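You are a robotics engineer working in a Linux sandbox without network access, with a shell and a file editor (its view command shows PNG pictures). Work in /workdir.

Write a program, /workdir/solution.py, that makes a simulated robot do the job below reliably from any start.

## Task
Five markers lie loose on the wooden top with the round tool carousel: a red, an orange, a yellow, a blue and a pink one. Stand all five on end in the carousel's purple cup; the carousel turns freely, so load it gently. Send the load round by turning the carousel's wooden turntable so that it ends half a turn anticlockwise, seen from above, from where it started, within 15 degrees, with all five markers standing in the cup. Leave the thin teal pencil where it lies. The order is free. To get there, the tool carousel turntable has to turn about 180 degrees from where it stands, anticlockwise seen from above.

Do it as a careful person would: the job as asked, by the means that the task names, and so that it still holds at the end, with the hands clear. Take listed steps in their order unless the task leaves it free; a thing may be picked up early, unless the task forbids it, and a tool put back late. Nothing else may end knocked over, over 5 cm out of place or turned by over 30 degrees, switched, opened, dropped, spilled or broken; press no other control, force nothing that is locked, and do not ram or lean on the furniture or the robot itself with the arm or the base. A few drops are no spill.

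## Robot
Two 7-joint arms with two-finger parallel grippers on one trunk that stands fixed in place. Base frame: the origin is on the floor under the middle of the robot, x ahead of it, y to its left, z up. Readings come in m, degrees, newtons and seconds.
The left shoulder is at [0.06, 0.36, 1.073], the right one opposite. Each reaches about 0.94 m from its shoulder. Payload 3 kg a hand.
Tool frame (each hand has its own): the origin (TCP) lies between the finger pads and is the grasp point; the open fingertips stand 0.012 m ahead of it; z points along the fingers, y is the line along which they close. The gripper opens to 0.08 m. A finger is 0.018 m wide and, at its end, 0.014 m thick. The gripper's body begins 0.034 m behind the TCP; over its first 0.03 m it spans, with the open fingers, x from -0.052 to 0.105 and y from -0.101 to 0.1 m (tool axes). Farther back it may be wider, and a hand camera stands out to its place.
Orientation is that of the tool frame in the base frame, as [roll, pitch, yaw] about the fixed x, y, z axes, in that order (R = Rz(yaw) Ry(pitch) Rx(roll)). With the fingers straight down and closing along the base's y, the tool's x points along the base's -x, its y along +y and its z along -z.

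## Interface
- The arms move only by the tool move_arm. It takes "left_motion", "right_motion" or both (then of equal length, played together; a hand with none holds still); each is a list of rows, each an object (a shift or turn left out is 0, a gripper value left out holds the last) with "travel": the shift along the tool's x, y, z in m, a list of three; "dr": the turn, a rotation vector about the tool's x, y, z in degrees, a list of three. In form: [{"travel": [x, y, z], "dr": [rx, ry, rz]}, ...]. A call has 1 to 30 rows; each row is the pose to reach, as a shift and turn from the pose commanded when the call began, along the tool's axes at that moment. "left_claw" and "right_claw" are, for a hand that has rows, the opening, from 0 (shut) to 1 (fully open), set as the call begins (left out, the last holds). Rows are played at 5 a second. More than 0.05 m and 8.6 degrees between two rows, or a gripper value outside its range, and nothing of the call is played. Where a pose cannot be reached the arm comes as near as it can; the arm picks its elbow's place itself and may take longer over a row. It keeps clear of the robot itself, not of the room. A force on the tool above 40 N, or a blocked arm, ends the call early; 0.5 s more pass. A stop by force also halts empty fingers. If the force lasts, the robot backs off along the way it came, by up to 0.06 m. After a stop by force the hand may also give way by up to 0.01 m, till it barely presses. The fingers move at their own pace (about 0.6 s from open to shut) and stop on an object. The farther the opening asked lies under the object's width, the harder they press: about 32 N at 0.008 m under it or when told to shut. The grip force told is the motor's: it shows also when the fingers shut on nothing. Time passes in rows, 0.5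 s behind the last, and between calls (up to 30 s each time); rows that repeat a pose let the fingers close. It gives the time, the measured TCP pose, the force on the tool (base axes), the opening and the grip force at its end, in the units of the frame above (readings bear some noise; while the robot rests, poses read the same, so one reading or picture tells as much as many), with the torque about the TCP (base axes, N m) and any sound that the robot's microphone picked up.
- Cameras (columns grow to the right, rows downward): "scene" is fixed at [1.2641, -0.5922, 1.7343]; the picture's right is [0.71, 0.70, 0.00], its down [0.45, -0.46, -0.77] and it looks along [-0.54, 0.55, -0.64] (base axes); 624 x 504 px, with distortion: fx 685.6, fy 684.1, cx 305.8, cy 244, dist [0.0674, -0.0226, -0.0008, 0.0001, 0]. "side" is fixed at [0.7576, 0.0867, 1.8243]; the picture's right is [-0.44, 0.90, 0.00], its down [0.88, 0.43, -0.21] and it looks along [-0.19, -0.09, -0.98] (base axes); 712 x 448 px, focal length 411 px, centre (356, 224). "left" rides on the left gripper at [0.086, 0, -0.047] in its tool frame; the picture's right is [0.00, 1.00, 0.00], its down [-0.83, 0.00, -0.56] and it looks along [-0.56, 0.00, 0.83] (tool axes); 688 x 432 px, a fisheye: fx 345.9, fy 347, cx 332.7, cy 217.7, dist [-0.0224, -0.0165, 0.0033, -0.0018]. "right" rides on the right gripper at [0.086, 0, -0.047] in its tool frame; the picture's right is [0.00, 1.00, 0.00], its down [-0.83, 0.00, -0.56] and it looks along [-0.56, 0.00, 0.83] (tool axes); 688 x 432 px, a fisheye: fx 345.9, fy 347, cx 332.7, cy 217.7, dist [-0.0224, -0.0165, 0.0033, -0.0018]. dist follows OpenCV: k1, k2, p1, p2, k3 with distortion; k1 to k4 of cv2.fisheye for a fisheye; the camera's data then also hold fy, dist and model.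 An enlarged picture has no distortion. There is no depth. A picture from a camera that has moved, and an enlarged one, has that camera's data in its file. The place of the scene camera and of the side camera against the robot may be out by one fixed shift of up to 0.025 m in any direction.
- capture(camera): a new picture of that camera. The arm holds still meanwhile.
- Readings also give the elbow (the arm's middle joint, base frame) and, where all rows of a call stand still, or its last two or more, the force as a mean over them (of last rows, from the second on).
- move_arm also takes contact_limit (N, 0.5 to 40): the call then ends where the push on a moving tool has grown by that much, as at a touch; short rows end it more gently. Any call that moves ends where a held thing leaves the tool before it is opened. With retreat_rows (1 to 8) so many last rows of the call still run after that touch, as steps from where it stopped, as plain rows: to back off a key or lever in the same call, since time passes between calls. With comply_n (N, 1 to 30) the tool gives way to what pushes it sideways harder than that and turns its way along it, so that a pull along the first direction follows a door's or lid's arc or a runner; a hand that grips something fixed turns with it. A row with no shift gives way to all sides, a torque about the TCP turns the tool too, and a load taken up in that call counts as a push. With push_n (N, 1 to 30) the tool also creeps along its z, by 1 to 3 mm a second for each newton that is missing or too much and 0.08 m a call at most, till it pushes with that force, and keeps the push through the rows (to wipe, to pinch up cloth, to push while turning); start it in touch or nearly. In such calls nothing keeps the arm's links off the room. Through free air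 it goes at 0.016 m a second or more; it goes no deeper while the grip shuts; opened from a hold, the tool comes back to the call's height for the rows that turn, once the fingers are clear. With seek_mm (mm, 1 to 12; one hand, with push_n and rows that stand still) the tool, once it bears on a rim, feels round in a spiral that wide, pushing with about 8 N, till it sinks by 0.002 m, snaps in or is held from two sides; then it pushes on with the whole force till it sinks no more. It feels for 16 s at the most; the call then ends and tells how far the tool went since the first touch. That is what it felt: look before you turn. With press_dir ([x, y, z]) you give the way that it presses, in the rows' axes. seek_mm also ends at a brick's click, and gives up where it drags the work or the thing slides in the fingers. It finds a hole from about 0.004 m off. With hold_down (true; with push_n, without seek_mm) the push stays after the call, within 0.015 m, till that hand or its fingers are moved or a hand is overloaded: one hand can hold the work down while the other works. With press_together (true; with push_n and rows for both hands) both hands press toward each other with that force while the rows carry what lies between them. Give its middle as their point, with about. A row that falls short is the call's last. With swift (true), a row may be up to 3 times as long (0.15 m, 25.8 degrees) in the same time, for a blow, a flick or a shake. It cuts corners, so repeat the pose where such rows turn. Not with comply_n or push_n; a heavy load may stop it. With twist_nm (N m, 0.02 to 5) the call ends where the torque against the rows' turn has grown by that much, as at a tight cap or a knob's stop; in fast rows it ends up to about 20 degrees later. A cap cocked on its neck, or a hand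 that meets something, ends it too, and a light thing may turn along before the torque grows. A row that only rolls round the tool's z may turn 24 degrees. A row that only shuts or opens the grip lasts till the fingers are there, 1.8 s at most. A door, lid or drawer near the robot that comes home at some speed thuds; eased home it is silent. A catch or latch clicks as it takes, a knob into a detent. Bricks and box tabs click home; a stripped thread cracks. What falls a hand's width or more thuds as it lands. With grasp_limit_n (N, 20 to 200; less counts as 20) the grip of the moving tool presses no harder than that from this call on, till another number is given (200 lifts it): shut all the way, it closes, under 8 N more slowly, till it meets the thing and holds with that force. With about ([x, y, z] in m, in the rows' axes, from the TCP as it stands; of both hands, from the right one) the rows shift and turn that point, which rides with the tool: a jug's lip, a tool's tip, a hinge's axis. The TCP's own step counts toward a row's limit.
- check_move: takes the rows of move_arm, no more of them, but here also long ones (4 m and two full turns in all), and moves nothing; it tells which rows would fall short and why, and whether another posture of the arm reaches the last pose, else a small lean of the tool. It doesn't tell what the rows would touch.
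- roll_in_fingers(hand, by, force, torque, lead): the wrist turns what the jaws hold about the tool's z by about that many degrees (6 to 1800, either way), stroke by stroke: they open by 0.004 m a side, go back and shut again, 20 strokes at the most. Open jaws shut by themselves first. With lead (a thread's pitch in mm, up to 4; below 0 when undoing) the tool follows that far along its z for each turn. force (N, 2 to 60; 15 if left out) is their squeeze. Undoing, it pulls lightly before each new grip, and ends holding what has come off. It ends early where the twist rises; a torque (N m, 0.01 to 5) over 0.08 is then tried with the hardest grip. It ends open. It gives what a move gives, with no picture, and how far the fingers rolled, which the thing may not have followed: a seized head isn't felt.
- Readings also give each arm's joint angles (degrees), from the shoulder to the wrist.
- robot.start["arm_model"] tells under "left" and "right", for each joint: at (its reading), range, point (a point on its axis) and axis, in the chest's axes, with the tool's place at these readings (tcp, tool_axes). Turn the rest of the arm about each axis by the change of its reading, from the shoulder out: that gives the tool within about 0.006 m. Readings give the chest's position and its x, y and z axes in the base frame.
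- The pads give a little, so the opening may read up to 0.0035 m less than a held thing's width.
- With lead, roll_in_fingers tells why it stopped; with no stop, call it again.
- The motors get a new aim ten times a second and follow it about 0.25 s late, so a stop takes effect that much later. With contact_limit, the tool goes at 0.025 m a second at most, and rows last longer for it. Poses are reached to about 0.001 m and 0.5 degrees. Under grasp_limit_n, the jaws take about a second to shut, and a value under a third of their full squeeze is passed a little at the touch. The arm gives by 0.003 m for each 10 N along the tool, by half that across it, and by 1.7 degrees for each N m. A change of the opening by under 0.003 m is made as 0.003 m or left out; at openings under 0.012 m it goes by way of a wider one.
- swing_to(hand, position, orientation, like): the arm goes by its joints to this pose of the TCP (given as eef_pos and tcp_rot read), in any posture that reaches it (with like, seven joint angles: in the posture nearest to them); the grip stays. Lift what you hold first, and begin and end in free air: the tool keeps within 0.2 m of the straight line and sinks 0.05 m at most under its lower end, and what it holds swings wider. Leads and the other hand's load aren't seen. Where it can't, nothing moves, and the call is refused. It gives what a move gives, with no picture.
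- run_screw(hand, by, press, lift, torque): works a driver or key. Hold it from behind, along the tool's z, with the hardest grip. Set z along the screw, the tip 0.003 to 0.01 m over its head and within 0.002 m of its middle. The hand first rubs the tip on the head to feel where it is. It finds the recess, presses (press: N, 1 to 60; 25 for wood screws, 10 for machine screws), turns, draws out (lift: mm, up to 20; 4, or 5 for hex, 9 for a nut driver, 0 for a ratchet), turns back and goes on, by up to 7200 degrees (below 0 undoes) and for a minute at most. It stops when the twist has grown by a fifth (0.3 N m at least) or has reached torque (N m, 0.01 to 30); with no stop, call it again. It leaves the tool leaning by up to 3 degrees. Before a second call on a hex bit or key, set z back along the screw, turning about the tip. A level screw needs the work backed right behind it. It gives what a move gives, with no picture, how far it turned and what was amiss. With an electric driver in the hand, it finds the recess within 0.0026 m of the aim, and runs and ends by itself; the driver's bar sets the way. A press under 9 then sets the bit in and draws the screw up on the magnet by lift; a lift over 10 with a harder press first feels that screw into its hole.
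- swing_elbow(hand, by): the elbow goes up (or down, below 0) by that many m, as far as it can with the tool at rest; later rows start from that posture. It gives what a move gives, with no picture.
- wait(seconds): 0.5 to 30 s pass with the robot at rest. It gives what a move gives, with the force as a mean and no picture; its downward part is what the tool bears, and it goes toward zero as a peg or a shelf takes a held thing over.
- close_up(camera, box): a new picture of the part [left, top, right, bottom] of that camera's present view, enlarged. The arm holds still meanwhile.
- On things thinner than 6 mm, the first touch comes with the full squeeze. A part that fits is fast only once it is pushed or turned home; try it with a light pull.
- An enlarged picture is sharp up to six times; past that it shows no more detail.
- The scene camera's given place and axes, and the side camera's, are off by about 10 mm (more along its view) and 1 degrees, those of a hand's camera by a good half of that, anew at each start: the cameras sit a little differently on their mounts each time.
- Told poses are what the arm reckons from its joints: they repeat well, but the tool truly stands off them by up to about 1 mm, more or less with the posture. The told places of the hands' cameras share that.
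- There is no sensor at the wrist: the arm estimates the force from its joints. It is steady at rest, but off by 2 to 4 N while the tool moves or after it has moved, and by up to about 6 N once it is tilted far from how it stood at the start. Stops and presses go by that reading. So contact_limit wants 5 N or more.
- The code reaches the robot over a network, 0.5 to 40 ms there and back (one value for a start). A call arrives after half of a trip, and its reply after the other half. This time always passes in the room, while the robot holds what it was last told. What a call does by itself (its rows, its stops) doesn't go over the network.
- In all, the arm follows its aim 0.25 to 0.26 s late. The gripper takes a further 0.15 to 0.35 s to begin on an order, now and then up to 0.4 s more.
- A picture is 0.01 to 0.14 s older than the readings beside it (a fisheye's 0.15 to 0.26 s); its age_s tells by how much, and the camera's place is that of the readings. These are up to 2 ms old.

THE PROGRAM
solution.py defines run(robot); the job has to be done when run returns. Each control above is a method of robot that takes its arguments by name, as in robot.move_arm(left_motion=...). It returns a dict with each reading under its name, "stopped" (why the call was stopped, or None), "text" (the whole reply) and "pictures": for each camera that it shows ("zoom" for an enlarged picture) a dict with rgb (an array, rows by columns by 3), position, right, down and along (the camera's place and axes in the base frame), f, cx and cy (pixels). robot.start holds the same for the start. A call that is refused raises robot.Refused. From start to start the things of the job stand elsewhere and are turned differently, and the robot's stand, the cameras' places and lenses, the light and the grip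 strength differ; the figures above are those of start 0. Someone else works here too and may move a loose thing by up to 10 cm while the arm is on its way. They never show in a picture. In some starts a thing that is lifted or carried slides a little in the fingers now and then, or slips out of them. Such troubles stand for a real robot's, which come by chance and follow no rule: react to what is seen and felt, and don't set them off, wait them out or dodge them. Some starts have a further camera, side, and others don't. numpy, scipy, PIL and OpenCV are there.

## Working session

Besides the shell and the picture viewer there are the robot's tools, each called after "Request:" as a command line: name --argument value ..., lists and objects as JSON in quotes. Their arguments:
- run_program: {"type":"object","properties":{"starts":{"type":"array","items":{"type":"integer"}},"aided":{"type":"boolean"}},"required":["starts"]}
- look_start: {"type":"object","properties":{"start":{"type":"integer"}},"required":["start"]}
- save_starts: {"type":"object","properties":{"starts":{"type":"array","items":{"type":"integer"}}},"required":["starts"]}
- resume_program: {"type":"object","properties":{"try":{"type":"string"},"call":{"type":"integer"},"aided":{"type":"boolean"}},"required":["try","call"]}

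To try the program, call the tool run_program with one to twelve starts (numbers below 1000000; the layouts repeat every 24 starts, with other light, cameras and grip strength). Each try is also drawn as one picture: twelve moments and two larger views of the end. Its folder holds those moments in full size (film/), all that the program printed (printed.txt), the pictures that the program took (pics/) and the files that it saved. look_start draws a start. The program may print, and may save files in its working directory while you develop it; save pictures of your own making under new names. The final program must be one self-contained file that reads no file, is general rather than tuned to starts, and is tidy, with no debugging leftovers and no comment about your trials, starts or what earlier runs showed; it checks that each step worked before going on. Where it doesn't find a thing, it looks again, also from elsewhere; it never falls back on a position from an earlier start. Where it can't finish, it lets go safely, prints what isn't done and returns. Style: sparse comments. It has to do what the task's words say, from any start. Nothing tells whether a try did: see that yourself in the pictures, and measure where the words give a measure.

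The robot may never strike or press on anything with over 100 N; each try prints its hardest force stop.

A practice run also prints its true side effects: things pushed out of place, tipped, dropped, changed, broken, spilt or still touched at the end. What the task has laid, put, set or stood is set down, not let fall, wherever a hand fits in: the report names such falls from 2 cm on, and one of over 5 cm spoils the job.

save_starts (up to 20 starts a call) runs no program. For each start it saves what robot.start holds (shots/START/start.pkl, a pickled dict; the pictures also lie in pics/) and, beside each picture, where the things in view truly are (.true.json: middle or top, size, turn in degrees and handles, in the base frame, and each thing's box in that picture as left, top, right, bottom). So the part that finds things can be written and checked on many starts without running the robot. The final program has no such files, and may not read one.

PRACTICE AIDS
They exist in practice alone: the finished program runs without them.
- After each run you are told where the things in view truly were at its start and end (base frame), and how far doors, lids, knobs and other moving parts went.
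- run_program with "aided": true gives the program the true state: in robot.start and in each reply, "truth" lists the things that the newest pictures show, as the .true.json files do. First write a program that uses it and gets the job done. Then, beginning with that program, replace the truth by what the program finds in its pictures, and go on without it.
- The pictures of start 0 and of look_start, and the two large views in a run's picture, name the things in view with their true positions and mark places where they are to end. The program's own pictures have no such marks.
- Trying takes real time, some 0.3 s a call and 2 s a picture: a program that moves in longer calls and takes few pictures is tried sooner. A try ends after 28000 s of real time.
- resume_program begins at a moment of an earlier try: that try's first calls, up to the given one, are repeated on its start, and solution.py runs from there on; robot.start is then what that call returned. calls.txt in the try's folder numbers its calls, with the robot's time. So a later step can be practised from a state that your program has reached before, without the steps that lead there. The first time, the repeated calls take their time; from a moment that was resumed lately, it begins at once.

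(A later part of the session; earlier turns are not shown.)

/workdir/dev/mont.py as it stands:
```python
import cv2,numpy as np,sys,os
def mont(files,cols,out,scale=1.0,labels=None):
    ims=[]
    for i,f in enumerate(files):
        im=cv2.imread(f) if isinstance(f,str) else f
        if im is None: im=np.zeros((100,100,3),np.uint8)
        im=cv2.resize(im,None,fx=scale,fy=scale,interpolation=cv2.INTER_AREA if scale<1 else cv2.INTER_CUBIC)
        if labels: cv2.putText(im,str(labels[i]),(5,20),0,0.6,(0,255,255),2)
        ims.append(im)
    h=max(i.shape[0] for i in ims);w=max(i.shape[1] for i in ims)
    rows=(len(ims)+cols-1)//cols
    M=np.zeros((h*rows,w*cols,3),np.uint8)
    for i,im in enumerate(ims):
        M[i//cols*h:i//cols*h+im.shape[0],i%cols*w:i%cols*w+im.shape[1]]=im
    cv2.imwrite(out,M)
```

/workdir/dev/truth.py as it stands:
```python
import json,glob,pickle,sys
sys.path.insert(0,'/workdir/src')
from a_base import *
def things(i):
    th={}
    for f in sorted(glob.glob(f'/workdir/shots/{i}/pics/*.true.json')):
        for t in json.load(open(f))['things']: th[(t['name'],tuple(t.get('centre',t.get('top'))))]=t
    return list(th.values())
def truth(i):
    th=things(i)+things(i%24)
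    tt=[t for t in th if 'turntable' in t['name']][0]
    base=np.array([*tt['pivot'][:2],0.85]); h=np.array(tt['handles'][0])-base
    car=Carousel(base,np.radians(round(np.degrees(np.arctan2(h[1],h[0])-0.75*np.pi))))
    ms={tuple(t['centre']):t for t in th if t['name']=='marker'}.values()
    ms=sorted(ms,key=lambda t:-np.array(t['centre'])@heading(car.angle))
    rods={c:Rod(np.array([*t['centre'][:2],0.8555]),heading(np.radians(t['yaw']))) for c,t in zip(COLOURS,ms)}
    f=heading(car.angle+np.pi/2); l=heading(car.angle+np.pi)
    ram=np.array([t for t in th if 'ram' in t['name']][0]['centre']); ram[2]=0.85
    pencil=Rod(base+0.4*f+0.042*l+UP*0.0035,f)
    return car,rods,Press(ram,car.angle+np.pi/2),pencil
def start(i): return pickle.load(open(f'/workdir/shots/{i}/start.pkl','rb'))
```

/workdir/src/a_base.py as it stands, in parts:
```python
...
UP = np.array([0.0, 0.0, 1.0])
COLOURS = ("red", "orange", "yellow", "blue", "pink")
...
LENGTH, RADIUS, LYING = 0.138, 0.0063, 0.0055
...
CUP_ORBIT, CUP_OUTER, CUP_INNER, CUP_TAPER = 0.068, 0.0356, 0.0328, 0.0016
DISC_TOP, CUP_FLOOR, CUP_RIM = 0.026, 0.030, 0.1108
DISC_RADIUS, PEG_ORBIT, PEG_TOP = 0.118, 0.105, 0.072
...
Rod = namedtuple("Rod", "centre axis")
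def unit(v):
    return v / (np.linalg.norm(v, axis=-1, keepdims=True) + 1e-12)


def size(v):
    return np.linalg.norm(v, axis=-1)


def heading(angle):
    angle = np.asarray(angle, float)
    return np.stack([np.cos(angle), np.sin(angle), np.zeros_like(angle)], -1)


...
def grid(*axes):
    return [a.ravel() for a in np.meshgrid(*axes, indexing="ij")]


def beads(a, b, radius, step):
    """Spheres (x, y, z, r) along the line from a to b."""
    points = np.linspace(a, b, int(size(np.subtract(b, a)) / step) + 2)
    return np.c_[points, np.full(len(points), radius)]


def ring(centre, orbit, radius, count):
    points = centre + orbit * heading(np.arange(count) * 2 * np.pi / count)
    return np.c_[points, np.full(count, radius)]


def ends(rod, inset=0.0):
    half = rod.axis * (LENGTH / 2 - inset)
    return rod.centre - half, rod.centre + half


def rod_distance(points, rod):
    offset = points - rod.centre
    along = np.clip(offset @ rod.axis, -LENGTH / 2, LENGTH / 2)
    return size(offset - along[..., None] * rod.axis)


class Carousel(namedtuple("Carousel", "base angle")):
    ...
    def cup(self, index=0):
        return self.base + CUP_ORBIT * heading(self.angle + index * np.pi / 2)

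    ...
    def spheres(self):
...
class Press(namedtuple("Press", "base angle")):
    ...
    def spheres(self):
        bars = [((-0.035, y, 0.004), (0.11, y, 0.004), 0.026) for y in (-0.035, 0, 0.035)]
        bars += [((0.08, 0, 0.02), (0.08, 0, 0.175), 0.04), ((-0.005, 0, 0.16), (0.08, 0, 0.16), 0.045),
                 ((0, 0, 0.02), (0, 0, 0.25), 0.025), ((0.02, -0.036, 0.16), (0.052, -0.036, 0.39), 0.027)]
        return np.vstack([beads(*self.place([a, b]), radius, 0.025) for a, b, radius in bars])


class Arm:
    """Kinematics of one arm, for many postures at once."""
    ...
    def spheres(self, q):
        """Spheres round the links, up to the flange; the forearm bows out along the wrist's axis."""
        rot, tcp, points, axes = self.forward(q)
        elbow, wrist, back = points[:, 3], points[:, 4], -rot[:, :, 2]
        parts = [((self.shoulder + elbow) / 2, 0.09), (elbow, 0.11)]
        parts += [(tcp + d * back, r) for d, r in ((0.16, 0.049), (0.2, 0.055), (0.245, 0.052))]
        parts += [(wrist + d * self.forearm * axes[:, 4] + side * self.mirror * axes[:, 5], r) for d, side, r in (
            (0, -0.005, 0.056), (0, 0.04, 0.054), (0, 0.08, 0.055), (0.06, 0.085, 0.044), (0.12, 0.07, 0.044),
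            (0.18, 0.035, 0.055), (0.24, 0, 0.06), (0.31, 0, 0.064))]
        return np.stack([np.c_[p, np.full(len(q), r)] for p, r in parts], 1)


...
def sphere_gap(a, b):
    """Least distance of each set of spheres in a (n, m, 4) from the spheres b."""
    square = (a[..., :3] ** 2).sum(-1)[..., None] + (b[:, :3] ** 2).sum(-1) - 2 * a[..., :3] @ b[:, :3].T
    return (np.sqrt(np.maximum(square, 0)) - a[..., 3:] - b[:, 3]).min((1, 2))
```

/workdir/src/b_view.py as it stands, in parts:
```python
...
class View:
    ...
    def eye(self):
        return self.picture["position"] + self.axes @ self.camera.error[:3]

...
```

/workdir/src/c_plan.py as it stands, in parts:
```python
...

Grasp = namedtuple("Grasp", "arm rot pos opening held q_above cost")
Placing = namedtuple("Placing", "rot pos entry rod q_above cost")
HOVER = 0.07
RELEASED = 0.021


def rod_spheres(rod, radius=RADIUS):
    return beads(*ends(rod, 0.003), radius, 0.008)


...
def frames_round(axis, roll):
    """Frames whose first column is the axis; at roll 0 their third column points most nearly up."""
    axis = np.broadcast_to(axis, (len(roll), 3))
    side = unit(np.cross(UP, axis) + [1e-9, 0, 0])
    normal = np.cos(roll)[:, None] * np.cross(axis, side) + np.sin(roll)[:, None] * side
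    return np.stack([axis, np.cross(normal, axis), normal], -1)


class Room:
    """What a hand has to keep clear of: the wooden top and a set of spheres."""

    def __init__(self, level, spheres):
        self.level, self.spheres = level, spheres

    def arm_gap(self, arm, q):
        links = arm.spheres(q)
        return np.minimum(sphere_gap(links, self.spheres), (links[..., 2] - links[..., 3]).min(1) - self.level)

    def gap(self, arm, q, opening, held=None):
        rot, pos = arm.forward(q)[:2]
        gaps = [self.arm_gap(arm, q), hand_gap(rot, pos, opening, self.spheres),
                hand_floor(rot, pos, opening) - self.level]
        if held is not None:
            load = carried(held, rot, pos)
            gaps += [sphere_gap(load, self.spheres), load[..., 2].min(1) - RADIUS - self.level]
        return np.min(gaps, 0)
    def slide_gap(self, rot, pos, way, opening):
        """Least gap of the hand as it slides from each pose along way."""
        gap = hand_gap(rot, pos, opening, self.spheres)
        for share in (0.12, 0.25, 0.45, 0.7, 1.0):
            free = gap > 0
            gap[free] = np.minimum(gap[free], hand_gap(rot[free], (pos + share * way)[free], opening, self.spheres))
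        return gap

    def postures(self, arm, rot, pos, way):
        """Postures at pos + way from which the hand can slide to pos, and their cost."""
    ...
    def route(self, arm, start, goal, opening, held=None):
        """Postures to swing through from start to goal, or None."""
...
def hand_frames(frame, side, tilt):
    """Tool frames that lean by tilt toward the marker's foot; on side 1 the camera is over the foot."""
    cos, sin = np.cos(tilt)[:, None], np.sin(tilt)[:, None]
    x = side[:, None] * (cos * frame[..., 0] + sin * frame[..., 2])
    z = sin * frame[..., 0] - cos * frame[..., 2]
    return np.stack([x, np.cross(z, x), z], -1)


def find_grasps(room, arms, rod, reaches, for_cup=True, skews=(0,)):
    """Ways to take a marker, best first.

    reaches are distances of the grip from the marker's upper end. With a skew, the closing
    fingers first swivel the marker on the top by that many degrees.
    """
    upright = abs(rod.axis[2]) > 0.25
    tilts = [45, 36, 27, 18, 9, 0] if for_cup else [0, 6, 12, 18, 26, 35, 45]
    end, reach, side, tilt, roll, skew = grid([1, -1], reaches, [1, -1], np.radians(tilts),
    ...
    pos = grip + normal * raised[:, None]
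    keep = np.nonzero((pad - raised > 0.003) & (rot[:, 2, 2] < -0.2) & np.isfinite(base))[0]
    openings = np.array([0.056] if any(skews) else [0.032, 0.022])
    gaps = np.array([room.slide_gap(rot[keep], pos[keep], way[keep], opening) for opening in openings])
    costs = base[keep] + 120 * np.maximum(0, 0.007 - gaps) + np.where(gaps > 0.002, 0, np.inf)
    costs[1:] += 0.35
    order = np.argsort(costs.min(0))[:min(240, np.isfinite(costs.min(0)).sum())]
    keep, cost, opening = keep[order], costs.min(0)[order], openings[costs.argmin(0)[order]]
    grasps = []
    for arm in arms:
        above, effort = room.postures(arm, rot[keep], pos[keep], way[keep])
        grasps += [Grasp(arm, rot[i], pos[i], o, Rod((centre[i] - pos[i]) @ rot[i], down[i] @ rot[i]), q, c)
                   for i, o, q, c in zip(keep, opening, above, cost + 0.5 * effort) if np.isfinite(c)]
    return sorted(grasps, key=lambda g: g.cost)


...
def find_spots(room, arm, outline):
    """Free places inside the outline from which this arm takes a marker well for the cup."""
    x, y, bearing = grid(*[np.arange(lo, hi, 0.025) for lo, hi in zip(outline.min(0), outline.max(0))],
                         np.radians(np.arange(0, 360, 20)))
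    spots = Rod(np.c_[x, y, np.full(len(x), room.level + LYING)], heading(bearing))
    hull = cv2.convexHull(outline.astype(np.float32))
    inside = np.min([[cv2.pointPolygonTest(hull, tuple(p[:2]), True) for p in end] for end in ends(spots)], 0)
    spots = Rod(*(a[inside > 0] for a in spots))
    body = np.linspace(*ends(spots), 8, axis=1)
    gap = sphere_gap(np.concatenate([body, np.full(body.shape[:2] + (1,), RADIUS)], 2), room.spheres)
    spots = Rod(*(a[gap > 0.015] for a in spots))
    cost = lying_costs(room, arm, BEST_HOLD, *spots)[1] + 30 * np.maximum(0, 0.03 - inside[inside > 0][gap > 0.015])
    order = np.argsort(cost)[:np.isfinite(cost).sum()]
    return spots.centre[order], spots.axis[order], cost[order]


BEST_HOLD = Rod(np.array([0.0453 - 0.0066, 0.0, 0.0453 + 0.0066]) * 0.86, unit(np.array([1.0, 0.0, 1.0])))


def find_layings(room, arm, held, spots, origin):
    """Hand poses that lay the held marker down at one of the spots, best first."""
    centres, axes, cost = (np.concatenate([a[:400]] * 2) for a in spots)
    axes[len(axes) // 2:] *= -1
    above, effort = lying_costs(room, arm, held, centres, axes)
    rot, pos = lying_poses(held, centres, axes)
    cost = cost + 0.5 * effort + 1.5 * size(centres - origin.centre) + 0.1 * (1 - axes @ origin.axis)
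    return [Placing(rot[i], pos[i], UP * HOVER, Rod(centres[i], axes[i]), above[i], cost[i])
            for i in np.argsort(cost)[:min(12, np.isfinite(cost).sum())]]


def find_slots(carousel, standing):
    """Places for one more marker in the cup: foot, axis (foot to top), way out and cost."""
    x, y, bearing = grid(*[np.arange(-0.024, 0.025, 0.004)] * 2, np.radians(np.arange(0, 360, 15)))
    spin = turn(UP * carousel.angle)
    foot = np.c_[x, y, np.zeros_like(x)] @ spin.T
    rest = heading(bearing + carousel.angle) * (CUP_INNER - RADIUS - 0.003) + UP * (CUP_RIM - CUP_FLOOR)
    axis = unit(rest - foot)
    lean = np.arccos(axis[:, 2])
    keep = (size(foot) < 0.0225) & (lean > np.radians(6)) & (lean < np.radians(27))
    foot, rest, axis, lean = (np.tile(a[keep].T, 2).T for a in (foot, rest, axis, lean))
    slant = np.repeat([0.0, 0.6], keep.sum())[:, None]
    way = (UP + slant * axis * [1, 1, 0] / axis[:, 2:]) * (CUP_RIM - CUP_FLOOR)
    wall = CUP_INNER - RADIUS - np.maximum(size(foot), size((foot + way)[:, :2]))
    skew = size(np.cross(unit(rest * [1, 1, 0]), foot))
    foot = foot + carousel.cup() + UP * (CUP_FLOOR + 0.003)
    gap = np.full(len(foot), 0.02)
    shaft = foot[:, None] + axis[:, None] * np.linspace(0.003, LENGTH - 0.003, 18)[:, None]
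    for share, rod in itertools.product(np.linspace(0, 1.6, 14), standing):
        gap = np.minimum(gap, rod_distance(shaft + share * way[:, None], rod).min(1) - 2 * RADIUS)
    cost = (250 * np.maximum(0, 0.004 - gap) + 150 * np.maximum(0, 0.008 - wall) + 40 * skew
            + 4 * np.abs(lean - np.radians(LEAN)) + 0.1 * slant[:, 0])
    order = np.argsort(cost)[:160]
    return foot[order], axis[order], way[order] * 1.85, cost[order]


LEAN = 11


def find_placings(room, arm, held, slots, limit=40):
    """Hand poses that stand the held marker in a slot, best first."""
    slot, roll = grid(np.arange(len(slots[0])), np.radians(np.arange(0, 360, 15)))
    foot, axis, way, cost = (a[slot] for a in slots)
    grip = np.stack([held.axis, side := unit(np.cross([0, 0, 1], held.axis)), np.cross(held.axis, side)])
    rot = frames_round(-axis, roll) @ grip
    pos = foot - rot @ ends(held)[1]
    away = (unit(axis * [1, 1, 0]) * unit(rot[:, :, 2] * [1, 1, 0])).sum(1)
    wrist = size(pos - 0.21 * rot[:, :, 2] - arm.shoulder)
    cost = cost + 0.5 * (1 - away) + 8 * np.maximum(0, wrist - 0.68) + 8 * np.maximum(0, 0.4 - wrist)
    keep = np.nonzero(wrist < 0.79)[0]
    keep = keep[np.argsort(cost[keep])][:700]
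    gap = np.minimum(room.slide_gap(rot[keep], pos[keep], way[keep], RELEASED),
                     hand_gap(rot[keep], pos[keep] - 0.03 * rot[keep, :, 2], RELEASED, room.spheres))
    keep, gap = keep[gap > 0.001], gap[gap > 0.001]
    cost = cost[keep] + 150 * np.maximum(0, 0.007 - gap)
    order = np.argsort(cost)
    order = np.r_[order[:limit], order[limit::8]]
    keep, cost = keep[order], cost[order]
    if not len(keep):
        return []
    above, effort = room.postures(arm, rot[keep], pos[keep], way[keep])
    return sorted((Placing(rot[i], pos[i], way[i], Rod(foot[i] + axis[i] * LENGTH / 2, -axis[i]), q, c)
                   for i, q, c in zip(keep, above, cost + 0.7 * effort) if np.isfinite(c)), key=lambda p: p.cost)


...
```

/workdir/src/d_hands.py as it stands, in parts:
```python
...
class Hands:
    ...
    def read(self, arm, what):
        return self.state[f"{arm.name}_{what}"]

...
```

```bash
cd /workdir && export OMP_NUM_THREADS=1 OPENBLAS_NUM_THREADS=1 && python3 - <<'EOF'
p='src/c_plan.py'; s=open(p).read()
s=s.replace('''HOVER = 0.07
RELEASED = 0.021
''','''HOVER = 0.07
RELEASED = 0.021
BEST_HOLD = Rod(np.array([0.0333, 0.0, 0.0446]), unit(np.array([1.0, 0.0, 1.0])))
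''')
s=s.replace('''BEST_HOLD = Rod(np.array([0.0453 - 0.0066, 0.0, 0.0453 + 0.0066]) * 0.86, unit(np.array([1.0, 0.0, 1.0])))


''','').replace('''LEAN = 11


''','')
s=s.replace('''    """What a hand has to keep clear of: the wooden top and a set of spheres."""

    def __init__(self, level, spheres):
        self.level, self.spheres = level, spheres

    def arm_gap(self, arm, q):
        links = arm.spheres(q)
        return np.minimum(sphere_gap(links, self.spheres), (links[..., 2] - links[..., 3]).min(1) - self.level)
''','''    """What one arm has to keep clear of: the wooden top, spheres round the things, and the rest of the robot."""

    def __init__(self, level, spheres, body):
        self.level, self.spheres, self.body = level, spheres, body

    def arm_gap(self, arm, q):
        links = arm.spheres(q)
        hand = links[:, :1]
        clutter = np.clip(size((links - hand)[..., :2]) - 0.15, 0, 0.1)  # room for low things that were not looked at
        floor = (links[:, 1:, 2] - links[:, 1:, 3] - clutter[:, 1:]).min(1) - self.level
        return np.min([sphere_gap(links[:, 1:], self.spheres), sphere_gap(links, self.body), floor], 0)
''')
a=s.index('def find_slots'); b=s.index('def find_placings')
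s=s[:a]+'''def find_slots(carousel, standing):
    """Places for one more marker in the cup: foot, axis (foot to top), way out and cost."""
    out, aside, bearing = grid([0.0145, 0.012, 0.008, 0.003, -0.004, -0.011, -0.018],
                               [0, -0.004, 0.004, -0.009, 0.009, -0.015, 0.015],
                               carousel.angle + np.radians(range(0, 360, 8)))
    foot = out[:, None] * heading(bearing) + aside[:, None] * heading(bearing + np.pi / 2)
    depth = CUP_RIM - CUP_FLOOR
    axis = unit(heading(bearing) * (CUP_INNER - RADIUS - 0.002) + UP * depth - foot)
    wall = CUP_INNER - RADIUS - size(foot)
    cost = 150 * np.maximum(0, 0.008 - wall) + 45 * np.abs(aside) + 25 * (0.0145 - out)
    foot = foot + carousel.cup() + UP * (CUP_FLOOR + 0.003)
    way = np.tile(UP * depth * 1.85, (len(foot), 1))
    gap = np.full(len(foot), 0.02)
    shaft = foot[:, None] + axis[:, None] * np.linspace(0.003, LENGTH - 0.003, 18)[:, None]
    for rod in standing:
        for share in np.linspace(0, 0.9, 14):
            gap = np.minimum(gap, rod_distance(shaft + share * way[:, None], rod).min(1) - 2 * RADIUS)
        top = max(ends(rod), key=lambda end: end[2]) - carousel.cup()
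        cost += 0.2 * (1 - np.cos(5 * (bearing - np.arctan2(top[1], top[0])))) * (4 - len(standing)) / len(standing)
    cost += 250 * np.maximum(0, 0.004 - gap)
    order = np.argsort(cost)[:200]
    return foot[order], axis[order], way[order], cost[order]


'''+s[b:]
s=s.replace('def find_grasps(room, arms, rod,','def find_grasps(room, arm, rod,')
s=s.replace('''    grasps = []
    for arm in arms:
        above, effort = room.postures(arm, rot[keep], pos[keep], way[keep])
        grasps += [Grasp(arm, rot[i], pos[i], o, Rod((centre[i] - pos[i]) @ rot[i], down[i] @ rot[i]), q, c)
                   for i, o, q, c in zip(keep, opening, above, cost + 0.5 * effort) if np.isfinite(c)]
    return sorted(grasps, key=lambda g: g.cost)
''','''    above, effort = room.postures(arm, rot[keep], pos[keep], way[keep])
    return sorted((Grasp(arm, rot[i], pos[i], way[i], o, Rod((centre[i] - pos[i]) @ rot[i], down[i] @ rot[i]), q, c)
                   for i, o, q, c in zip(keep, opening, above, cost + 0.5 * effort) if np.isfinite(c)), key=cost_of)
''').replace('"arm rot pos opening held q_above cost"','"arm rot pos way opening held q_above cost"').replace('"rot pos entry rod q_above cost"','"rot pos way rod q_above cost"')
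s=s.replace("key=lambda p: p.cost)","key=cost_of)").replace('''def rod_spheres(''','''def cost_of(option):
    return option.cost


def rod_spheres(''')
s=s.replace('''    return spots.centre[order], spots.axis[order], cost[order]
''','''    return np.c_[spots.centre, spots.axis, cost][order]
''').replace('''    centres, axes, cost = (np.concatenate([a[:400]] * 2) for a in spots)
    axes[len(axes) // 2:] *= -1
''','''    spots = spots[np.argsort(spots[:, 6])[:500]]
    centres, axes, cost = np.tile(spots[:, :3], (2, 1)), np.vstack([spots[:, 3:6], -spots[:, 3:6]]), np.tile(spots[:, 6], 2)
''')
s+='''

class World:
    """Where the things were last seen, and which move to make next."""

    def __init__(self, arms, posts, carousel, press):
        self.arms, self.posts, self.carousel, self.press = arms, posts, carousel, press
        self.rods, self.outline, self.failed, self.laid = {}, [], [], []

    def room(self, arm, without=None):
        other = next(a for a in self.arms if a is not arm)
        middle = (arm.shoulder + other.shoulder) / 2 - [0.1, 0, 0]
        body = np.vstack([other.spheres(self.posts[other][None])[0], beads(middle - 0.3 * UP, middle + 0.6 * UP, 0.09, 0.06),
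                          beads(other.shoulder - 0.3 * UP, other.shoulder, 0.1, 0.06)])
        things = [thing.spheres() for thing in (self.carousel, self.press) if thing]
        things += [rod_spheres(rod) for name, rod in self.rods.items() if name != without]
        return Room(self.carousel.base[2], np.vstack(things), body)

    def in_cup(self, colour):
        if colour not in self.rods:
            return False
        foot, top = sorted(ends(self.rods[colour]) - self.carousel.cup(), key=lambda end: end[2])
        return size(foot[:2]) < CUP_INNER and foot[2] < CUP_FLOOR + 0.035 and top[2] > CUP_RIM + 0.015

    def slots(self):
        return find_slots(self.carousel, [self.rods[colour] for colour in COLOURS if self.in_cup(colour)])

    def grudge(self, option):
        return 0.8 * sum(size(option.q_above - q) < 0.25 for q in self.failed)

    def handicaps(self, slots):
        """For each arm, the cost of loading the cup with the best hold."""
        return {arm: min([p.cost for p in find_placings(self.room(arm), arm, BEST_HOLD, slots)] + [20.0])
                for arm in self.arms}

    def spots(self, colour, handicaps):
        outline = np.vstack([*self.outline, ring(self.carousel.base, DISC_RADIUS, 0, 8)[:, :3]])[:, :2]
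        least = min(handicaps.values())
        return np.vstack([find_spots(self.room(arm, colour), arm, outline) + np.eye(7)[6] * (cost - least)
                          for arm, cost in handicaps.items() if cost < least + 3])

    def next_move(self, busy):
        """The best (cost, colour, grasp, whether it goes straight to the cup); the colour is None if there is none."""
        loose = [colour for colour in COLOURS if colour in self.rods and not self.in_cup(colour)]
        slots = self.slots()
        handicaps = self.handicaps(slots)
        least = min(handicaps.values())
        rooms = {(arm, colour): self.room(arm, colour) for arm in self.arms for colour in loose}

        def ranked(arms, extra, *options):
            found = []
            for arm, colour in itertools.product(arms, loose):
                kinds = {}
                for grasp in find_grasps(rooms[arm, colour], arm, self.rods[colour], *options):
                    kind = grasp.held.axis[0] > 0, grasp.rot[:, 2] @ self.rods[colour].axis > 0, grasp.held.axis[2] > 0.4
                    cost = grasp.cost + self.grudge(grasp) + 0.15 * (arm is not busy) + extra(arm, colour)
                    kinds.setdefault(kind, []).append((cost, colour, grasp))
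                found += [min(kind, key=lambda entry: entry[0]) for kind in kinds.values()]
            return sorted(found, key=lambda entry: entry[0])[:16]

        best = np.inf, None, None, False
        loaders = [arm for arm in self.arms if handicaps[arm] < least + 3]
        for cost, colour, grasp in ranked(loaders, lambda arm, _: handicaps[arm] - least, [0.015, 0.025]):
            if cost < best[0]:
                for placing in find_placings(rooms[grasp.arm, colour], grasp.arm, grasp.held, slots)[:1]:
                    best = min(best, (cost + placing.cost - handicaps[grasp.arm], colour, grasp, True), key=lambda m: m[0])
        spots = {}
        for skews, extra in (((0,), 1.0), ((-40, -20, 20, 40), 2.0)):
            if best[0] < extra + 0.3:
                break
            for cost, colour, grasp in ranked(self.arms, lambda _, c: extra + 1.5 * self.laid.count(c),
                                              [0.069, 0.045, 0.093, 0.03, 0.11, 0.015, 0.123], False, skews):
                if cost + 0.3 < best[0]:
                    if colour not in spots:
                        spots[colour] = self.spots(colour, handicaps)
                    origin = Rod(self.rods[colour].centre, grasp.rot @ grasp.held.axis)
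                    for laying in find_layings(rooms[grasp.arm, colour], grasp.arm, grasp.held, spots[colour], origin)[:1]:
                        best = min(best, (cost + 0.6 * laying.cost, colour, grasp, False), key=lambda m: m[0])
        return best
'''
open(p,'w').write(s)
p='src/a_base.py'; s=open(p).read()
s=s.replace('''        """Spheres round the links, up to the flange; the forearm bows out along the wrist's axis."""''','''        """One sphere round the hand, then spheres round the links; the forearm bows out along the wrist's axis."""''')
s=s.replace("parts = [((self.shoulder + elbow) / 2, 0.09), (elbow, 0.11)]","parts = [(tcp + 0.07 * back, 0.125), ((self.shoulder + elbow) / 2, 0.09), (elbow, 0.11)]")
open(p,'w').write(s)
EOF
cat > dev/t_plan.py <<'EOF'
from truth import *
from c_plan import *
import time
def tag(g): return f"{g.arm.name[0]}{'B' if g.held.axis[0]>0 else 'A'}{np.degrees(np.arcsin(g.held.axis[2])):.0f}{'S' if g.opening>0.05 else ''}"
def world(i,seed=None):
    st=start(i); car,rods,press,pencil=truth(i); arms=[Arm(h,st) for h in('right','left')]
    W=World(arms,dict(zip(arms,np.radians([[-7,-22,-3,104,20,107,-41],[-15,-15,-4,102,32,116,-21]]))),car,press)
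    W.rods={**rods,'pencil':pencil}
    W.outline=[np.array(ends(r)) for r in W.rods.values()]+[press.base[None]]
    return W
def solve(W):
    out=[]; busy=None; worst=0
    while not all(map(W.in_cup,COLOURS)) and len(out)<14:
        cost,c,g,direct=W.next_move(busy)
        if c is None: out.append('STUCK '+str([c for c in COLOURS if not W.in_cup(c)])); break
        room=W.room(g.arm,c); slots=W.slots(); busy=g.arm
        if direct: p=find_placings(room,g.arm,g.held,slots)[0]
        else: p=find_layings(room,g.arm,g.held,W.spots(c,W.handicaps(slots)),Rod(W.rods[c].centre,g.rot@g.held.axis))[0]; W.laid.append(c)
        rt=room.route(g.arm,g.q_above,p.q_above,0.012,g.held)
        s=f"{c[:2]}:{tag(g)} {g.cost:.1f}/{p.cost:.1f} r{len(rt) if rt else 'X'}"
        out.append(s if direct else f'[{s}]'); W.rods[c]=p.rod
    return out
if __name__=='__main__':
  for i in map(int,sys.argv[1:]):
    t0=time.time(); out=solve(world(i))
    print(i,f'{time.time()-t0:.0f}s',' '.join(out),flush=True)
EOF
cd dev;  (python3 t_plan.py 0 1 2 3 4 5 6 7 8 9 10 11 > a.txt & python3 t_plan.py 12 13 14 15 16 17 18 19 20 21 22 23 > b.txt; wait; cat a.txt b.txt)
```

```text
0 20s re:rB18 0.6/0.0 r1 or:rB0 1.3/0.4 r2 ye:rB9 1.5/0.4 r2 [bl:lB0 0.0/0.5 r1] bl:rB45 0.1/0.5 r3 [pi:lA18 0.5/0.5 r1] pi:rB45 0.1/0.9 r2
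1 11s or:rB18 0.9/0.0 r2 re:rB9 0.8/0.3 r1 ye:rA9 0.9/0.3 r3 pi:rA18 1.1/0.6 r2 [bl:lA0 0.0/0.3 r1] bl:rB45 0.1/0.8 r2
2 8s re:rB9 0.9/0.1 r2 bl:lA9 0.9/0.3 r3 pi:lA9 1.1/0.7 r3 STUCK ['orange', 'yellow']
3 12s re:rB36 0.4/0.0 r2 or:rA18 0.6/0.4 r2 bl:rB18 1.2/0.4 r3 [pi:rA18S 1.0/0.5 r2] pi:rB45 0.1/0.5 r2 STUCK ['yellow']
4 23s re:rB9 0.8/0.0 r2 or:rB0 1.3/0.4 r2 [bl:lB6 0.2/0.5 r1] bl:rB45 0.1/0.4 r3 [ye:rA6 0.3/0.4 r1] ye:rB45 0.1/0.5 r3 [pi:lA12 0.2/0.4 r1] pi:rB45 0.1/0.9 r3
5 14s re:rB18 0.7/0.0 r2 pi:rB27 0.9/0.4 r2 ye:rB0 1.3/0.5 r1 or:rB9 1.0/0.6 r2 [bl:rA6 0.1/0.4 r2] bl:rB45 0.1/0.8 r3
6 13s re:rB27 0.4/0.0 r1 or:rB9 0.8/0.3 r1 pi:rA9 0.8/0.3 r2 [ye:rA6 0.1/0.6 r1] ye:rB45 0.1/0.5 r5 [bl:lA0 0.0/0.3 r1] bl:rB45 0.1/0.9 r2
7 9s pi:rB9 0.9/0.0 r5 bl:rB18 1.0/0.4 r2 re:rB9 1.3/0.4 r1 or:rB0 1.0/0.6 r2 [ye:lA12 0.5/0.4 r1] ye:rB45 0.1/0.9 r3
8 5s or:rB45 0.1/0.0 r1 re:rB45 0.0/0.4 r1 ye:rB27 0.4/0.5 r1 bl:rB18 0.6/0.7 r3 pi:rB9 0.8/1.3 r3
9 6s pi:rB27 0.4/0.0 r2 bl:rB27 0.5/0.4 r2 ye:rB36 0.7/0.5 r5 re:rB36 0.8/0.7 r2 or:rB36 0.2/0.8 r1
10 7s or:rB45 0.0/0.1 r1 re:rB45 0.0/0.5 r1 ye:rB45 0.0/0.5 r2 bl:rB36 0.2/0.8 r1 pi:rA18 0.8/0.9 r2
11 92s or:lB45 0.1/1.2 r1 re:lB36 0.2/1.0 r2 ye:lB36 0.2/1.2 r1 [bl:lB0 0.0/0.2 r1] [pi:rA0 0.0/0.3 r1] [bl:rB0 0.0/0.1 r1] [pi:rB0 0.0/0.1 r1] [bl:rB0 0.0/0.1 r1] [pi:rB0 0.0/0.1 r1] [bl:rB0 0.0/0.1 r1] [pi:rB0 0.0/0.1 r1] [bl:rB0 0.0/0.1 r1] [pi:rB0 0.0/0.1 r1] [bl:rB0 0.0/0.1 r1]
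12 8s re:rB45 0.0/0.0 r5 or:rB9 0.8/0.3 r1 ye:rA9 0.8/0.4 r2 pi:rA9 0.9/0.6 r2 bl:rB0 1.3/0.9 r2
13 9s re:rB45 0.0/0.0 r1 or:rB18 0.6/0.4 r1 ye:rA9 0.8/0.3 r5 pi:rA9 0.9/0.6 r2 bl:rB0 1.1/0.9 r3
14 58s re:rB36 0.2/0.0 r1 or:rB45 0.3/0.4 r2 bl:lA18 0.6/0.6 r5 [ye:rA0 0.1/0.4 r1] ye:lB45 0.1/1.4 r3 [pi:lA0 0.1/0.4 r1] [pi:lA0 0.0/0.2 r1] [pi:lA0 0.0/0.2 r1] [pi:lA0 0.0/0.2 r1] [pi:lA0 0.0/0.2 r1] [pi:lA0 0.0/0.2 r1] [pi:lA0 0.0/0.2 r1] [pi:lA0 0.0/0.2 r1] [pi:lA0 0.0/0.2 r1]
15 8s re:rB27 0.4/0.0 r1 ye:rB18 0.6/0.4 r1 or:rB18 0.8/0.4 r2 bl:rB0 1.0/0.6 r3 pi:rB0 1.0/1.0 r2
16 11s re:rA18 0.6/0.0 r2 pi:rB9 0.9/0.3 r3 bl:rB0 1.3/0.4 r3 [or:rB12 0.2/0.3 r2] or:rB45 0.0/0.5 r5 ye:rA0 1.1/1.0 r5
17 16s re:rB27 0.4/0.0 r1 or:rB9 1.0/0.3 r1 ye:rB0 1.3/0.4 r2 [bl:lA0 0.0/0.4 r1] bl:rB45 0.1/0.5 r3 pi:rB0 1.1/1.0 r5
18 12s re:rB36 0.3/0.0 r2 or:rB45 0.2/0.4 r2 pi:rA18 0.7/0.5 r5 [bl:rB6 0.1/0.5 r1] bl:rB45 0.1/1.0 r3 ye:rB9 0.8/1.2 r1
19 57s or:rB9 0.9/0.0 r2 re:rB0 1.0/0.4 r2 pi:rB0 1.2/0.6 r3 [ye:rA6 0.4/0.5 r1] ye:rB45 0.1/1.0 r2 [bl:rB6 0.2/0.6 r3] [bl:rA6 0.1/0.1 r1] [bl:rA6 0.1/0.1 r1] [bl:rA6 0.1/0.1 r1] [bl:rA6 0.1/0.1 r1] [bl:rA6 0.1/0.1 r1] [bl:rA6 0.1/0.1 r1] [bl:rA6 0.1/0.1 r1] [bl:rA6 0.1/0.1 r1]
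20 8s re:rB27 0.5/0.0 r1 or:rB18 0.6/0.4 r1 pi:rA18 0.7/0.4 r2 ye:rB9 0.9/0.6 r2 bl:rB9 0.9/0.9 r5
21 7s pi:rB45 0.0/0.0 r2 re:rB27 0.4/0.4 r1 bl:rB9 0.8/0.4 r2 ye:rB0 1.0/0.7 r3 or:rB18 0.6/1.0 r1
22 104s re:lB45 0.0/0.8 r2 ye:lB45 0.1/1.0 r3 or:lB45 0.1/1.3 r5 [bl:lA0 0.0/0.2 r1] [pi:rA0 0.0/0.4 r5] [bl:rB0 0.0/0.1 r1] [pi:rB0 0.0/0.1 r1] [bl:rA0 0.0/0.1 r1] [pi:rB0 0.0/0.1 r1] [bl:rA0 0.0/0.1 r1] [pi:rB0 0.0/0.1 r1] [bl:rA0 0.0/0.1 r1] [pi:rB0 0.0/0.1 r1] [bl:rA0 0.0/0.1 r1]
23 5s or:rB45 0.1/0.1 r3 re:rB36 0.3/0.4 r3 bl:rB36 0.4/0.4 r2 ye:rB27 0.4/0.7 r1 pi:lB45 0.0/1.4 r5
```

```bash
cd /workdir/dev && export OMP_NUM_THREADS=1 OPENBLAS_NUM_THREADS=1 && cat > t_spots.py <<'EOF'
from t_plan import *
from mont import mont
ims=[]
def px(p): return (int(350-p[1]*700),int(800-p[0]*700))
for i,keep in ((2,('orange','yellow')),(3,('yellow',)),(11,('blue','pink'))):
    W=world(i); H=W.handicaps(W.slots()); print(i,{a.name:round(c,2) for a,c in H.items()})
    W.rods={k:v for k,v in W.rods.items() if k in keep+('pencil',)}
    im=np.full((700,700,3),255,np.uint8)
    for s in W.room(W.arms[0]).spheres: cv2.circle(im,px(s),int(s[3]*700),(150,150,150),1)
    outline=np.vstack([*W.outline, ring(W.carousel.base, DISC_RADIUS, 0, 8)[:, :3]])[:, :2]
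    cv2.polylines(im,[np.array([px(p[0]) for p in cv2.convexHull(outline.astype(np.float32))])],True,(0,0,0))
    for a,col in zip(W.arms,((0,0,255),(255,0,0))):
        sp=find_spots(W.room(a,keep[0]),a,np.array([[0.3,-0.45],[1.1,-0.45],[1.1,0.45],[0.3,0.45]]))
        for s in sp[sp[:,6]<1]: cv2.line(im,px(s[:3]),px(s[:3]+0.01*s[3:6]),col,1)
        print(a.name,len(sp),len(find_spots(W.room(a,keep[0]),a,outline)))
        for c in keep:
            print('  ',c,[f'{tag(g)}:{g.cost:.1f}' for g in find_grasps(W.room(a,c),a,W.rods[c],[0.015,0.025])[:4]],[f'{tag(g)}:{g.cost:.1f}' for g in find_grasps(W.room(a,c),a,W.rods[c],[0.069, 0.045, 0.093, 0.03, 0.11, 0.015, 0.123],False)[:4]])
    ims.append(im)
mont(ims,3,'m0.png',0.9)
EOF
python3 t_spots.py
```

```text
2 {'right': np.float64(0.02), 'left': np.float64(0.5)}
right 3660 14
   orange [] ['rB18:1.1', 'rA18:1.1']
   yellow [] []
left 2102 4
   orange [] []
   yellow [] []
3 {'right': np.float64(0.02), 'left': np.float64(0.97)}
right 3268 63
   yellow [] []
left 2124 16
   yellow [] []
11 {'right': np.float64(1.36), 'left': np.float64(1.17)}
right 3953 430
   blue ['rB45:0.0', 'rB36:0.2', 'rB45:0.2', 'rB27:0.4'] ['rB0:0.0', 'rA0:0.0', 'rA0:0.0', 'rB0:0.0']
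   pink ['rB9:0.9', 'rB0:1.0', 'rB9:1.0', 'rB18:1.1'] ['rA0:0.0', 'rB0:0.0', 'rA6:0.0', 'rB6:0.1']
left 5873 430
   blue ['lB36:0.6', 'lB45:0.6', 'lB45:0.7', 'lB27:0.8'] ['lB0:0.0', 'lA0:0.0', 'lB0:0.0', 'lA0:0.0']
   pink [] []
```

View /workdir/dev/m0.png

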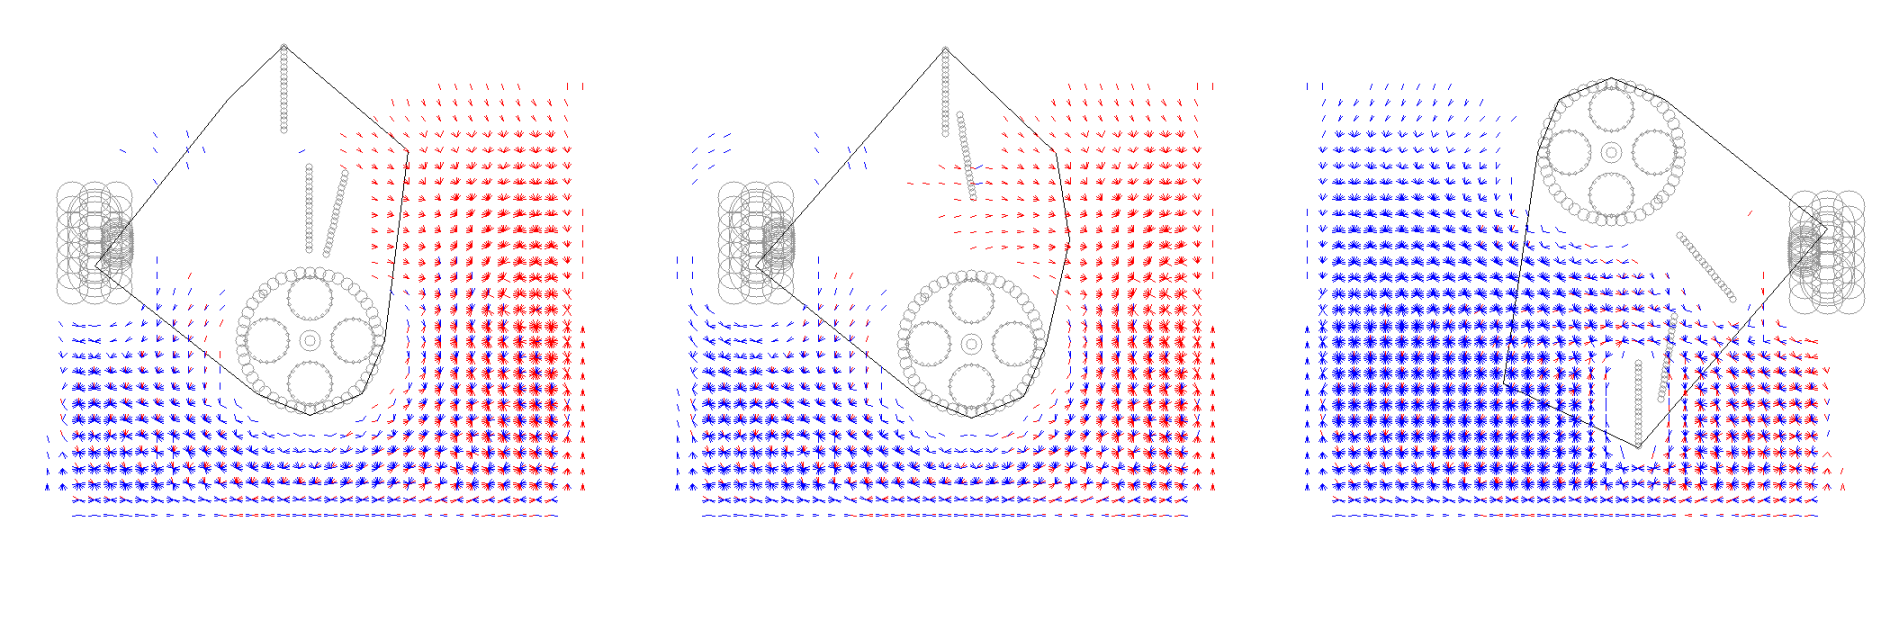

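```bash
cd /workdir/dev && export OMP_NUM_THREADS=1 OPENBLAS_NUM_THREADS=1 && cat > t_dbg.py <<'EOF'
from t_plan import *
np.set_printoptions(suppress=True,precision=3,linewidth=200)
for i in (2,3):
    W=world(i); W.rods={k:v for k,v in W.rods.items() if k in ('yellow','pencil')}; rod=W.rods['yellow']; print(rod,W.carousel)
    ax=rod.axis*np.sign(rod.axis[0])
    for a in W.arms:
        room=W.room(a,'yellow')
        for reach in (0.015,0.03,0.05,0.08,0.12):
          for tilt in (0,6,12,18,26,35):
            for side in (1,-1):
                fr=frames_round(ax,np.zeros(1)); rot=hand_frames(fr,np.array([side]),np.radians([tilt]))
                pos=(rod.centre+ax*(reach-LENGTH/2)+UP*0.007)[None]
                q,s=a.reach(rot,pos)
                if not np.isfinite(s[0]): continue
                L=a.spheres(q)[0]; d=size(L[1:,None,:3]-room.spheres[:,:3])-L[1:,3:]-room.spheres[:,3]
                k=np.unravel_index(d.argmin(),d.shape)
                hg=room.slide_gap(rot,pos,UP[None]*HOVER,0.032)[0]
                if hg>-0.005 and d.min()>-0.02: print(i,a.name,reach,tilt,side,f'strain {s[0]:.2f} hand {hg:.3f} arm {d.min():.3f} link{k[0]+1}',room.spheres[k[1]],np.degrees(q[0]).round(), 'up',a.solve(rot,pos+UP*HOVER,q)[1])
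EOF
python3 t_dbg.py
```

```text
Rod(centre=array([0.812, 0.01 , 0.856]), axis=array([-1.,  0.,  0.])) Carousel(base=array([0.602, 0.008, 0.85 ]), angle=np.float64(-1.5707963267948966))
Rod(centre=array([ 0.895, -0.034,  0.856]), axis=array([0.988, 0.156, 0.   ])) Carousel(base=array([ 0.597, -0.042,  0.85 ]), angle=np.float64(-1.5707963267948966))
```

```bash
cd /workdir/dev && export OMP_NUM_THREADS=1 OPENBLAS_NUM_THREADS=1 && sed -i 's/if hg>-0.005 and d.min()>-0.02: print/if hg>-0.015 and d.min()>-0.06: print/' t_dbg.py && python3 t_dbg.py | cut -c1-170 | awk 'NR%2==1' | head -60
```

```text
Rod(centre=array([0.812, 0.01 , 0.856]), axis=array([-1.,  0.,  0.])) Carousel(base=array([0.602, 0.008, 0.85 ]), angle=np.float64(-1.5707963267948966))
2 right 0.015 6 1 strain 0.07 hand -0.011 arm -0.044 link8 [0.602 0.008 1.061 0.018] [  26.   57.    4.   63.   -8.   55. -148.] up [ True]
2 right 0.03 6 1 strain 0.09 hand 0.002 arm -0.035 link9 [0.602 0.008 1.061 0.018] [  26.   61.    4.   56.   -7.   59. -149.] up [ True]
2 right 0.03 18 1 strain 0.06 hand -0.013 arm -0.053 link8 [0.602 0.008 1.026 0.009] [  27.   54.    2.   72.  -16.   39. -141.] up [ True]
2 right 0.05 12 1 strain 0.09 hand 0.015 arm -0.045 link9 [0.602 0.008 1.061 0.018] [  26.   62.    3.   55.  -10.   53. -147.] up [ True]
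2 right 0.05 26 1 strain 0.06 hand -0.003 arm -0.056 link8 [0.602 0.008 0.994 0.009] [  28.   55.   -1.   72.  -22.   31. -136.] up [ True]
2 right 0.08 18 -1 strain 0.10 hand -0.014 arm -0.047 link9 [0.602 0.008 1.061 0.018] [28. 67. -1. 48. -9. 50. 32.] up [ True]
2 right 0.08 35 1 strain 0.08 hand -0.003 arm -0.043 link8 [0.602 0.008 0.961 0.009] [  28.   59.   -3.   67.  -32.   25. -127.] up [ True]
2 right 0.12 35 -1 strain 0.14 hand 0.003 arm -0.048 link8 [0.67  0.008 0.927 0.037] [ 28.  71.  -5.  47. -21.  32.  43.] up [ True]
2 left 0.015 6 1 strain 0.07 hand -0.011 arm -0.045 link8 [0.602 0.008 1.061 0.018] [  24.   54.    5.   68.   -8.   53. -149.] up [ True]
2 left 0.03 6 1 strain 0.08 hand 0.002 arm -0.034 link9 [0.602 0.008 1.061 0.018] [  24.   58.    5.   61.   -8.   56. -150.] up [ True]
2 left 0.03 18 1 strain 0.05 hand -0.013 arm -0.054 link8 [0.602 0.008 1.026 0.009] [  25.   51.    2.   76.  -16.   37. -142.] up [ True]
2 left 0.05 12 1 strain 0.08 hand 0.015 arm -0.044 link9 [0.602 0.008 1.061 0.018] [  24.   59.    4.   61.  -11.   50. -148.] up [ True]
2 left 0.05 26 1 strain 0.06 hand -0.003 arm -0.055 link8 [0.602 0.008 0.994 0.009] [  27.   53.   -1.   76.  -22.   29. -136.] up [ True]
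2 left 0.08 12 -1 strain 0.13 hand -0.009 arm -0.048 link9 [0.602 0.008 1.061 0.018] [26. 70. -1. 40. -5. 59. 28.] up [ True]
2 left 0.08 18 -1 strain 0.07 hand -0.014 arm -0.050 link9 [0.602 0.008 1.061 0.018] [ 26.  63.  -1.  55. -10.  46.  32.] up [ True]
2 left 0.08 35 1 strain 0.07 hand -0.003 arm -0.045 link8 [0.602 0.042 0.959 0.003] [  27.   57.   -3.   71.  -33.   23. -127.] up [ True]
2 left 0.12 26 -1 strain 0.17 hand 0.014 arm -0.041 link9 [0.602 0.008 1.015 0.009] [ 26.  73.  -3.  39. -12.  45.  33.] up [ True]
2 left 0.12 35 -1 strain 0.11 hand 0.003 arm -0.048 link8 [0.67  0.008 0.927 0.037] [ 27.  67.  -5.  54. -21.  29.  43.] up [ True]
3 right 0.015 12 1 strain 0.23 hand 0.050 arm -0.026 link10 [ 0.597 -0.042  1.061  0.018] [  21.   72.    5.   37.   -9.   60. -164.] up [ True]
3 right 0.015 18 1 strain 0.14 hand 0.050 arm -0.040 link9 [ 0.597 -0.042  1.061  0.018] [  19.   64.    7.   54.  -14.   45. -160.] up [ True]
3 right 0.015 26 1 strain 0.10 hand 0.033 arm -0.038 link9 [ 0.597 -0.042  1.026  0.009] [  19.   60.    6.   65.  -19.   31. -154.] up [ True]
3 right 0.015 35 1 strain 0.08 hand 0.009 arm -0.046 link8 [ 0.633 -0.053  0.959  0.003] [  21.   58.    1.   72.  -27.   18. -145.] up [ True]
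3 right 0.03 18 1 strain 0.20 hand 0.050 arm -0.028 link10 [ 0.597 -0.042  1.061  0.018] [  20.   71.    5.   41.  -11.   51. -162.] up [ True]
3 right 0.03 26 1 strain 0.12 hand 0.047 arm -0.036 link9 [ 0.597 -0.042  1.026  0.009] [  19.   64.    6.   57.  -18.   35. -156.] up [ True]
3 right 0.03 35 1 strain 0.10 hand 0.022 arm -0.047 link8 [ 0.633 -0.053  0.959  0.003] [  20.   61.    2.   66.  -25.   20. -148.] up [ True]
3 right 0.05 26 1 strain 0.20 hand 0.041 arm -0.025 link10 [ 0.597 -0.042  1.061  0.018] [  20.   72.    4.   42.  -14.   41. -160.] up [ True]
3 right 0.05 35 1 strain 0.13 hand 0.040 arm -0.052 link8 [ 0.665 -0.042  0.927  0.037] [  20.   67.    3.   56.  -22.   25. -151.] up [ True]
3 left 0.015 35 1 strain 0.16 hand 0.009 arm -0.049 link8 [ 0.631 -0.042  0.959  0.003] [  32.   72.   -5.   43.  -27.   41. -123.] up [ True]
```

```bash
cd /workdir/dev && export OMP_NUM_THREADS=1 OPENBLAS_NUM_THREADS=1 && cat > t_dbg.py <<'EOF'
from t_plan import *
np.set_printoptions(suppress=True,precision=3,linewidth=200)
for i in (2,3):
    W=world(i); W.rods={k:v for k,v in W.rods.items() if k in ('yellow','pencil')}; rod=W.rods['yellow']
    for a in W.arms:
      for sk in (-90,-75,-60,-50,-40,-30,-20,-10,10,20,30,40,50,60,75):
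        gs=find_grasps(W.room(a,'yellow'),a,rod,[0.069, 0.045, 0.093, 0.03, 0.11, 0.015, 0.123],False,(sk,))
        if gs: print(i,a.name,sk,len(gs),[f'{tag(g)}:{g.cost-1.5*abs(np.radians(sk)):.1f} x{g.pos[0]:.2f}' for g in gs[:5]])
EOF
python3 t_dbg.py
```

```text
2 right 50 1 ['rA26S:1.8 x0.85']
2 right 60 2 ['rB45S:1.1 x0.85', 'rB45S:1.2 x0.87']
2 right 75 3 ['rB45S:0.7 x0.84', 'rB35S:0.8 x0.84', 'rB45S:1.2 x0.85']
2 left -75 5 ['lB35S:0.6 x0.84', 'lA26S:0.7 x0.84', 'lB45S:0.8 x0.85', 'lB45S:0.8 x0.84', 'lB26S:1.2 x0.84']
2 left -60 3 ['lB45S:1.0 x0.87', 'lB45S:1.0 x0.85', 'lA26S:1.0 x0.85']
2 left 60 2 ['lA18S:1.4 x0.77', 'lB18S:1.5 x0.77']
3 right 40 2 ['rA26S:1.0 x0.86', 'rA26S:1.1 x0.87']
3 right 50 7 ['rA26S:0.8 x0.86', 'rA26S:0.9 x0.84', 'rB45S:0.9 x0.87', 'rB45S:1.0 x0.86', 'rA18S:1.1 x0.84']
3 right 60 9 ['rA26S:0.7 x0.84', 'rB45S:0.7 x0.86', 'rB45S:0.7 x0.87', 'rB45S:0.8 x0.84', 'rB35S:0.8 x0.86']
3 right 75 2 ['rB45S:0.7 x0.84', 'rB35S:0.9 x0.84']
3 left -75 2 ['lB45S:1.0 x0.84', 'lB45S:1.5 x0.86']
```

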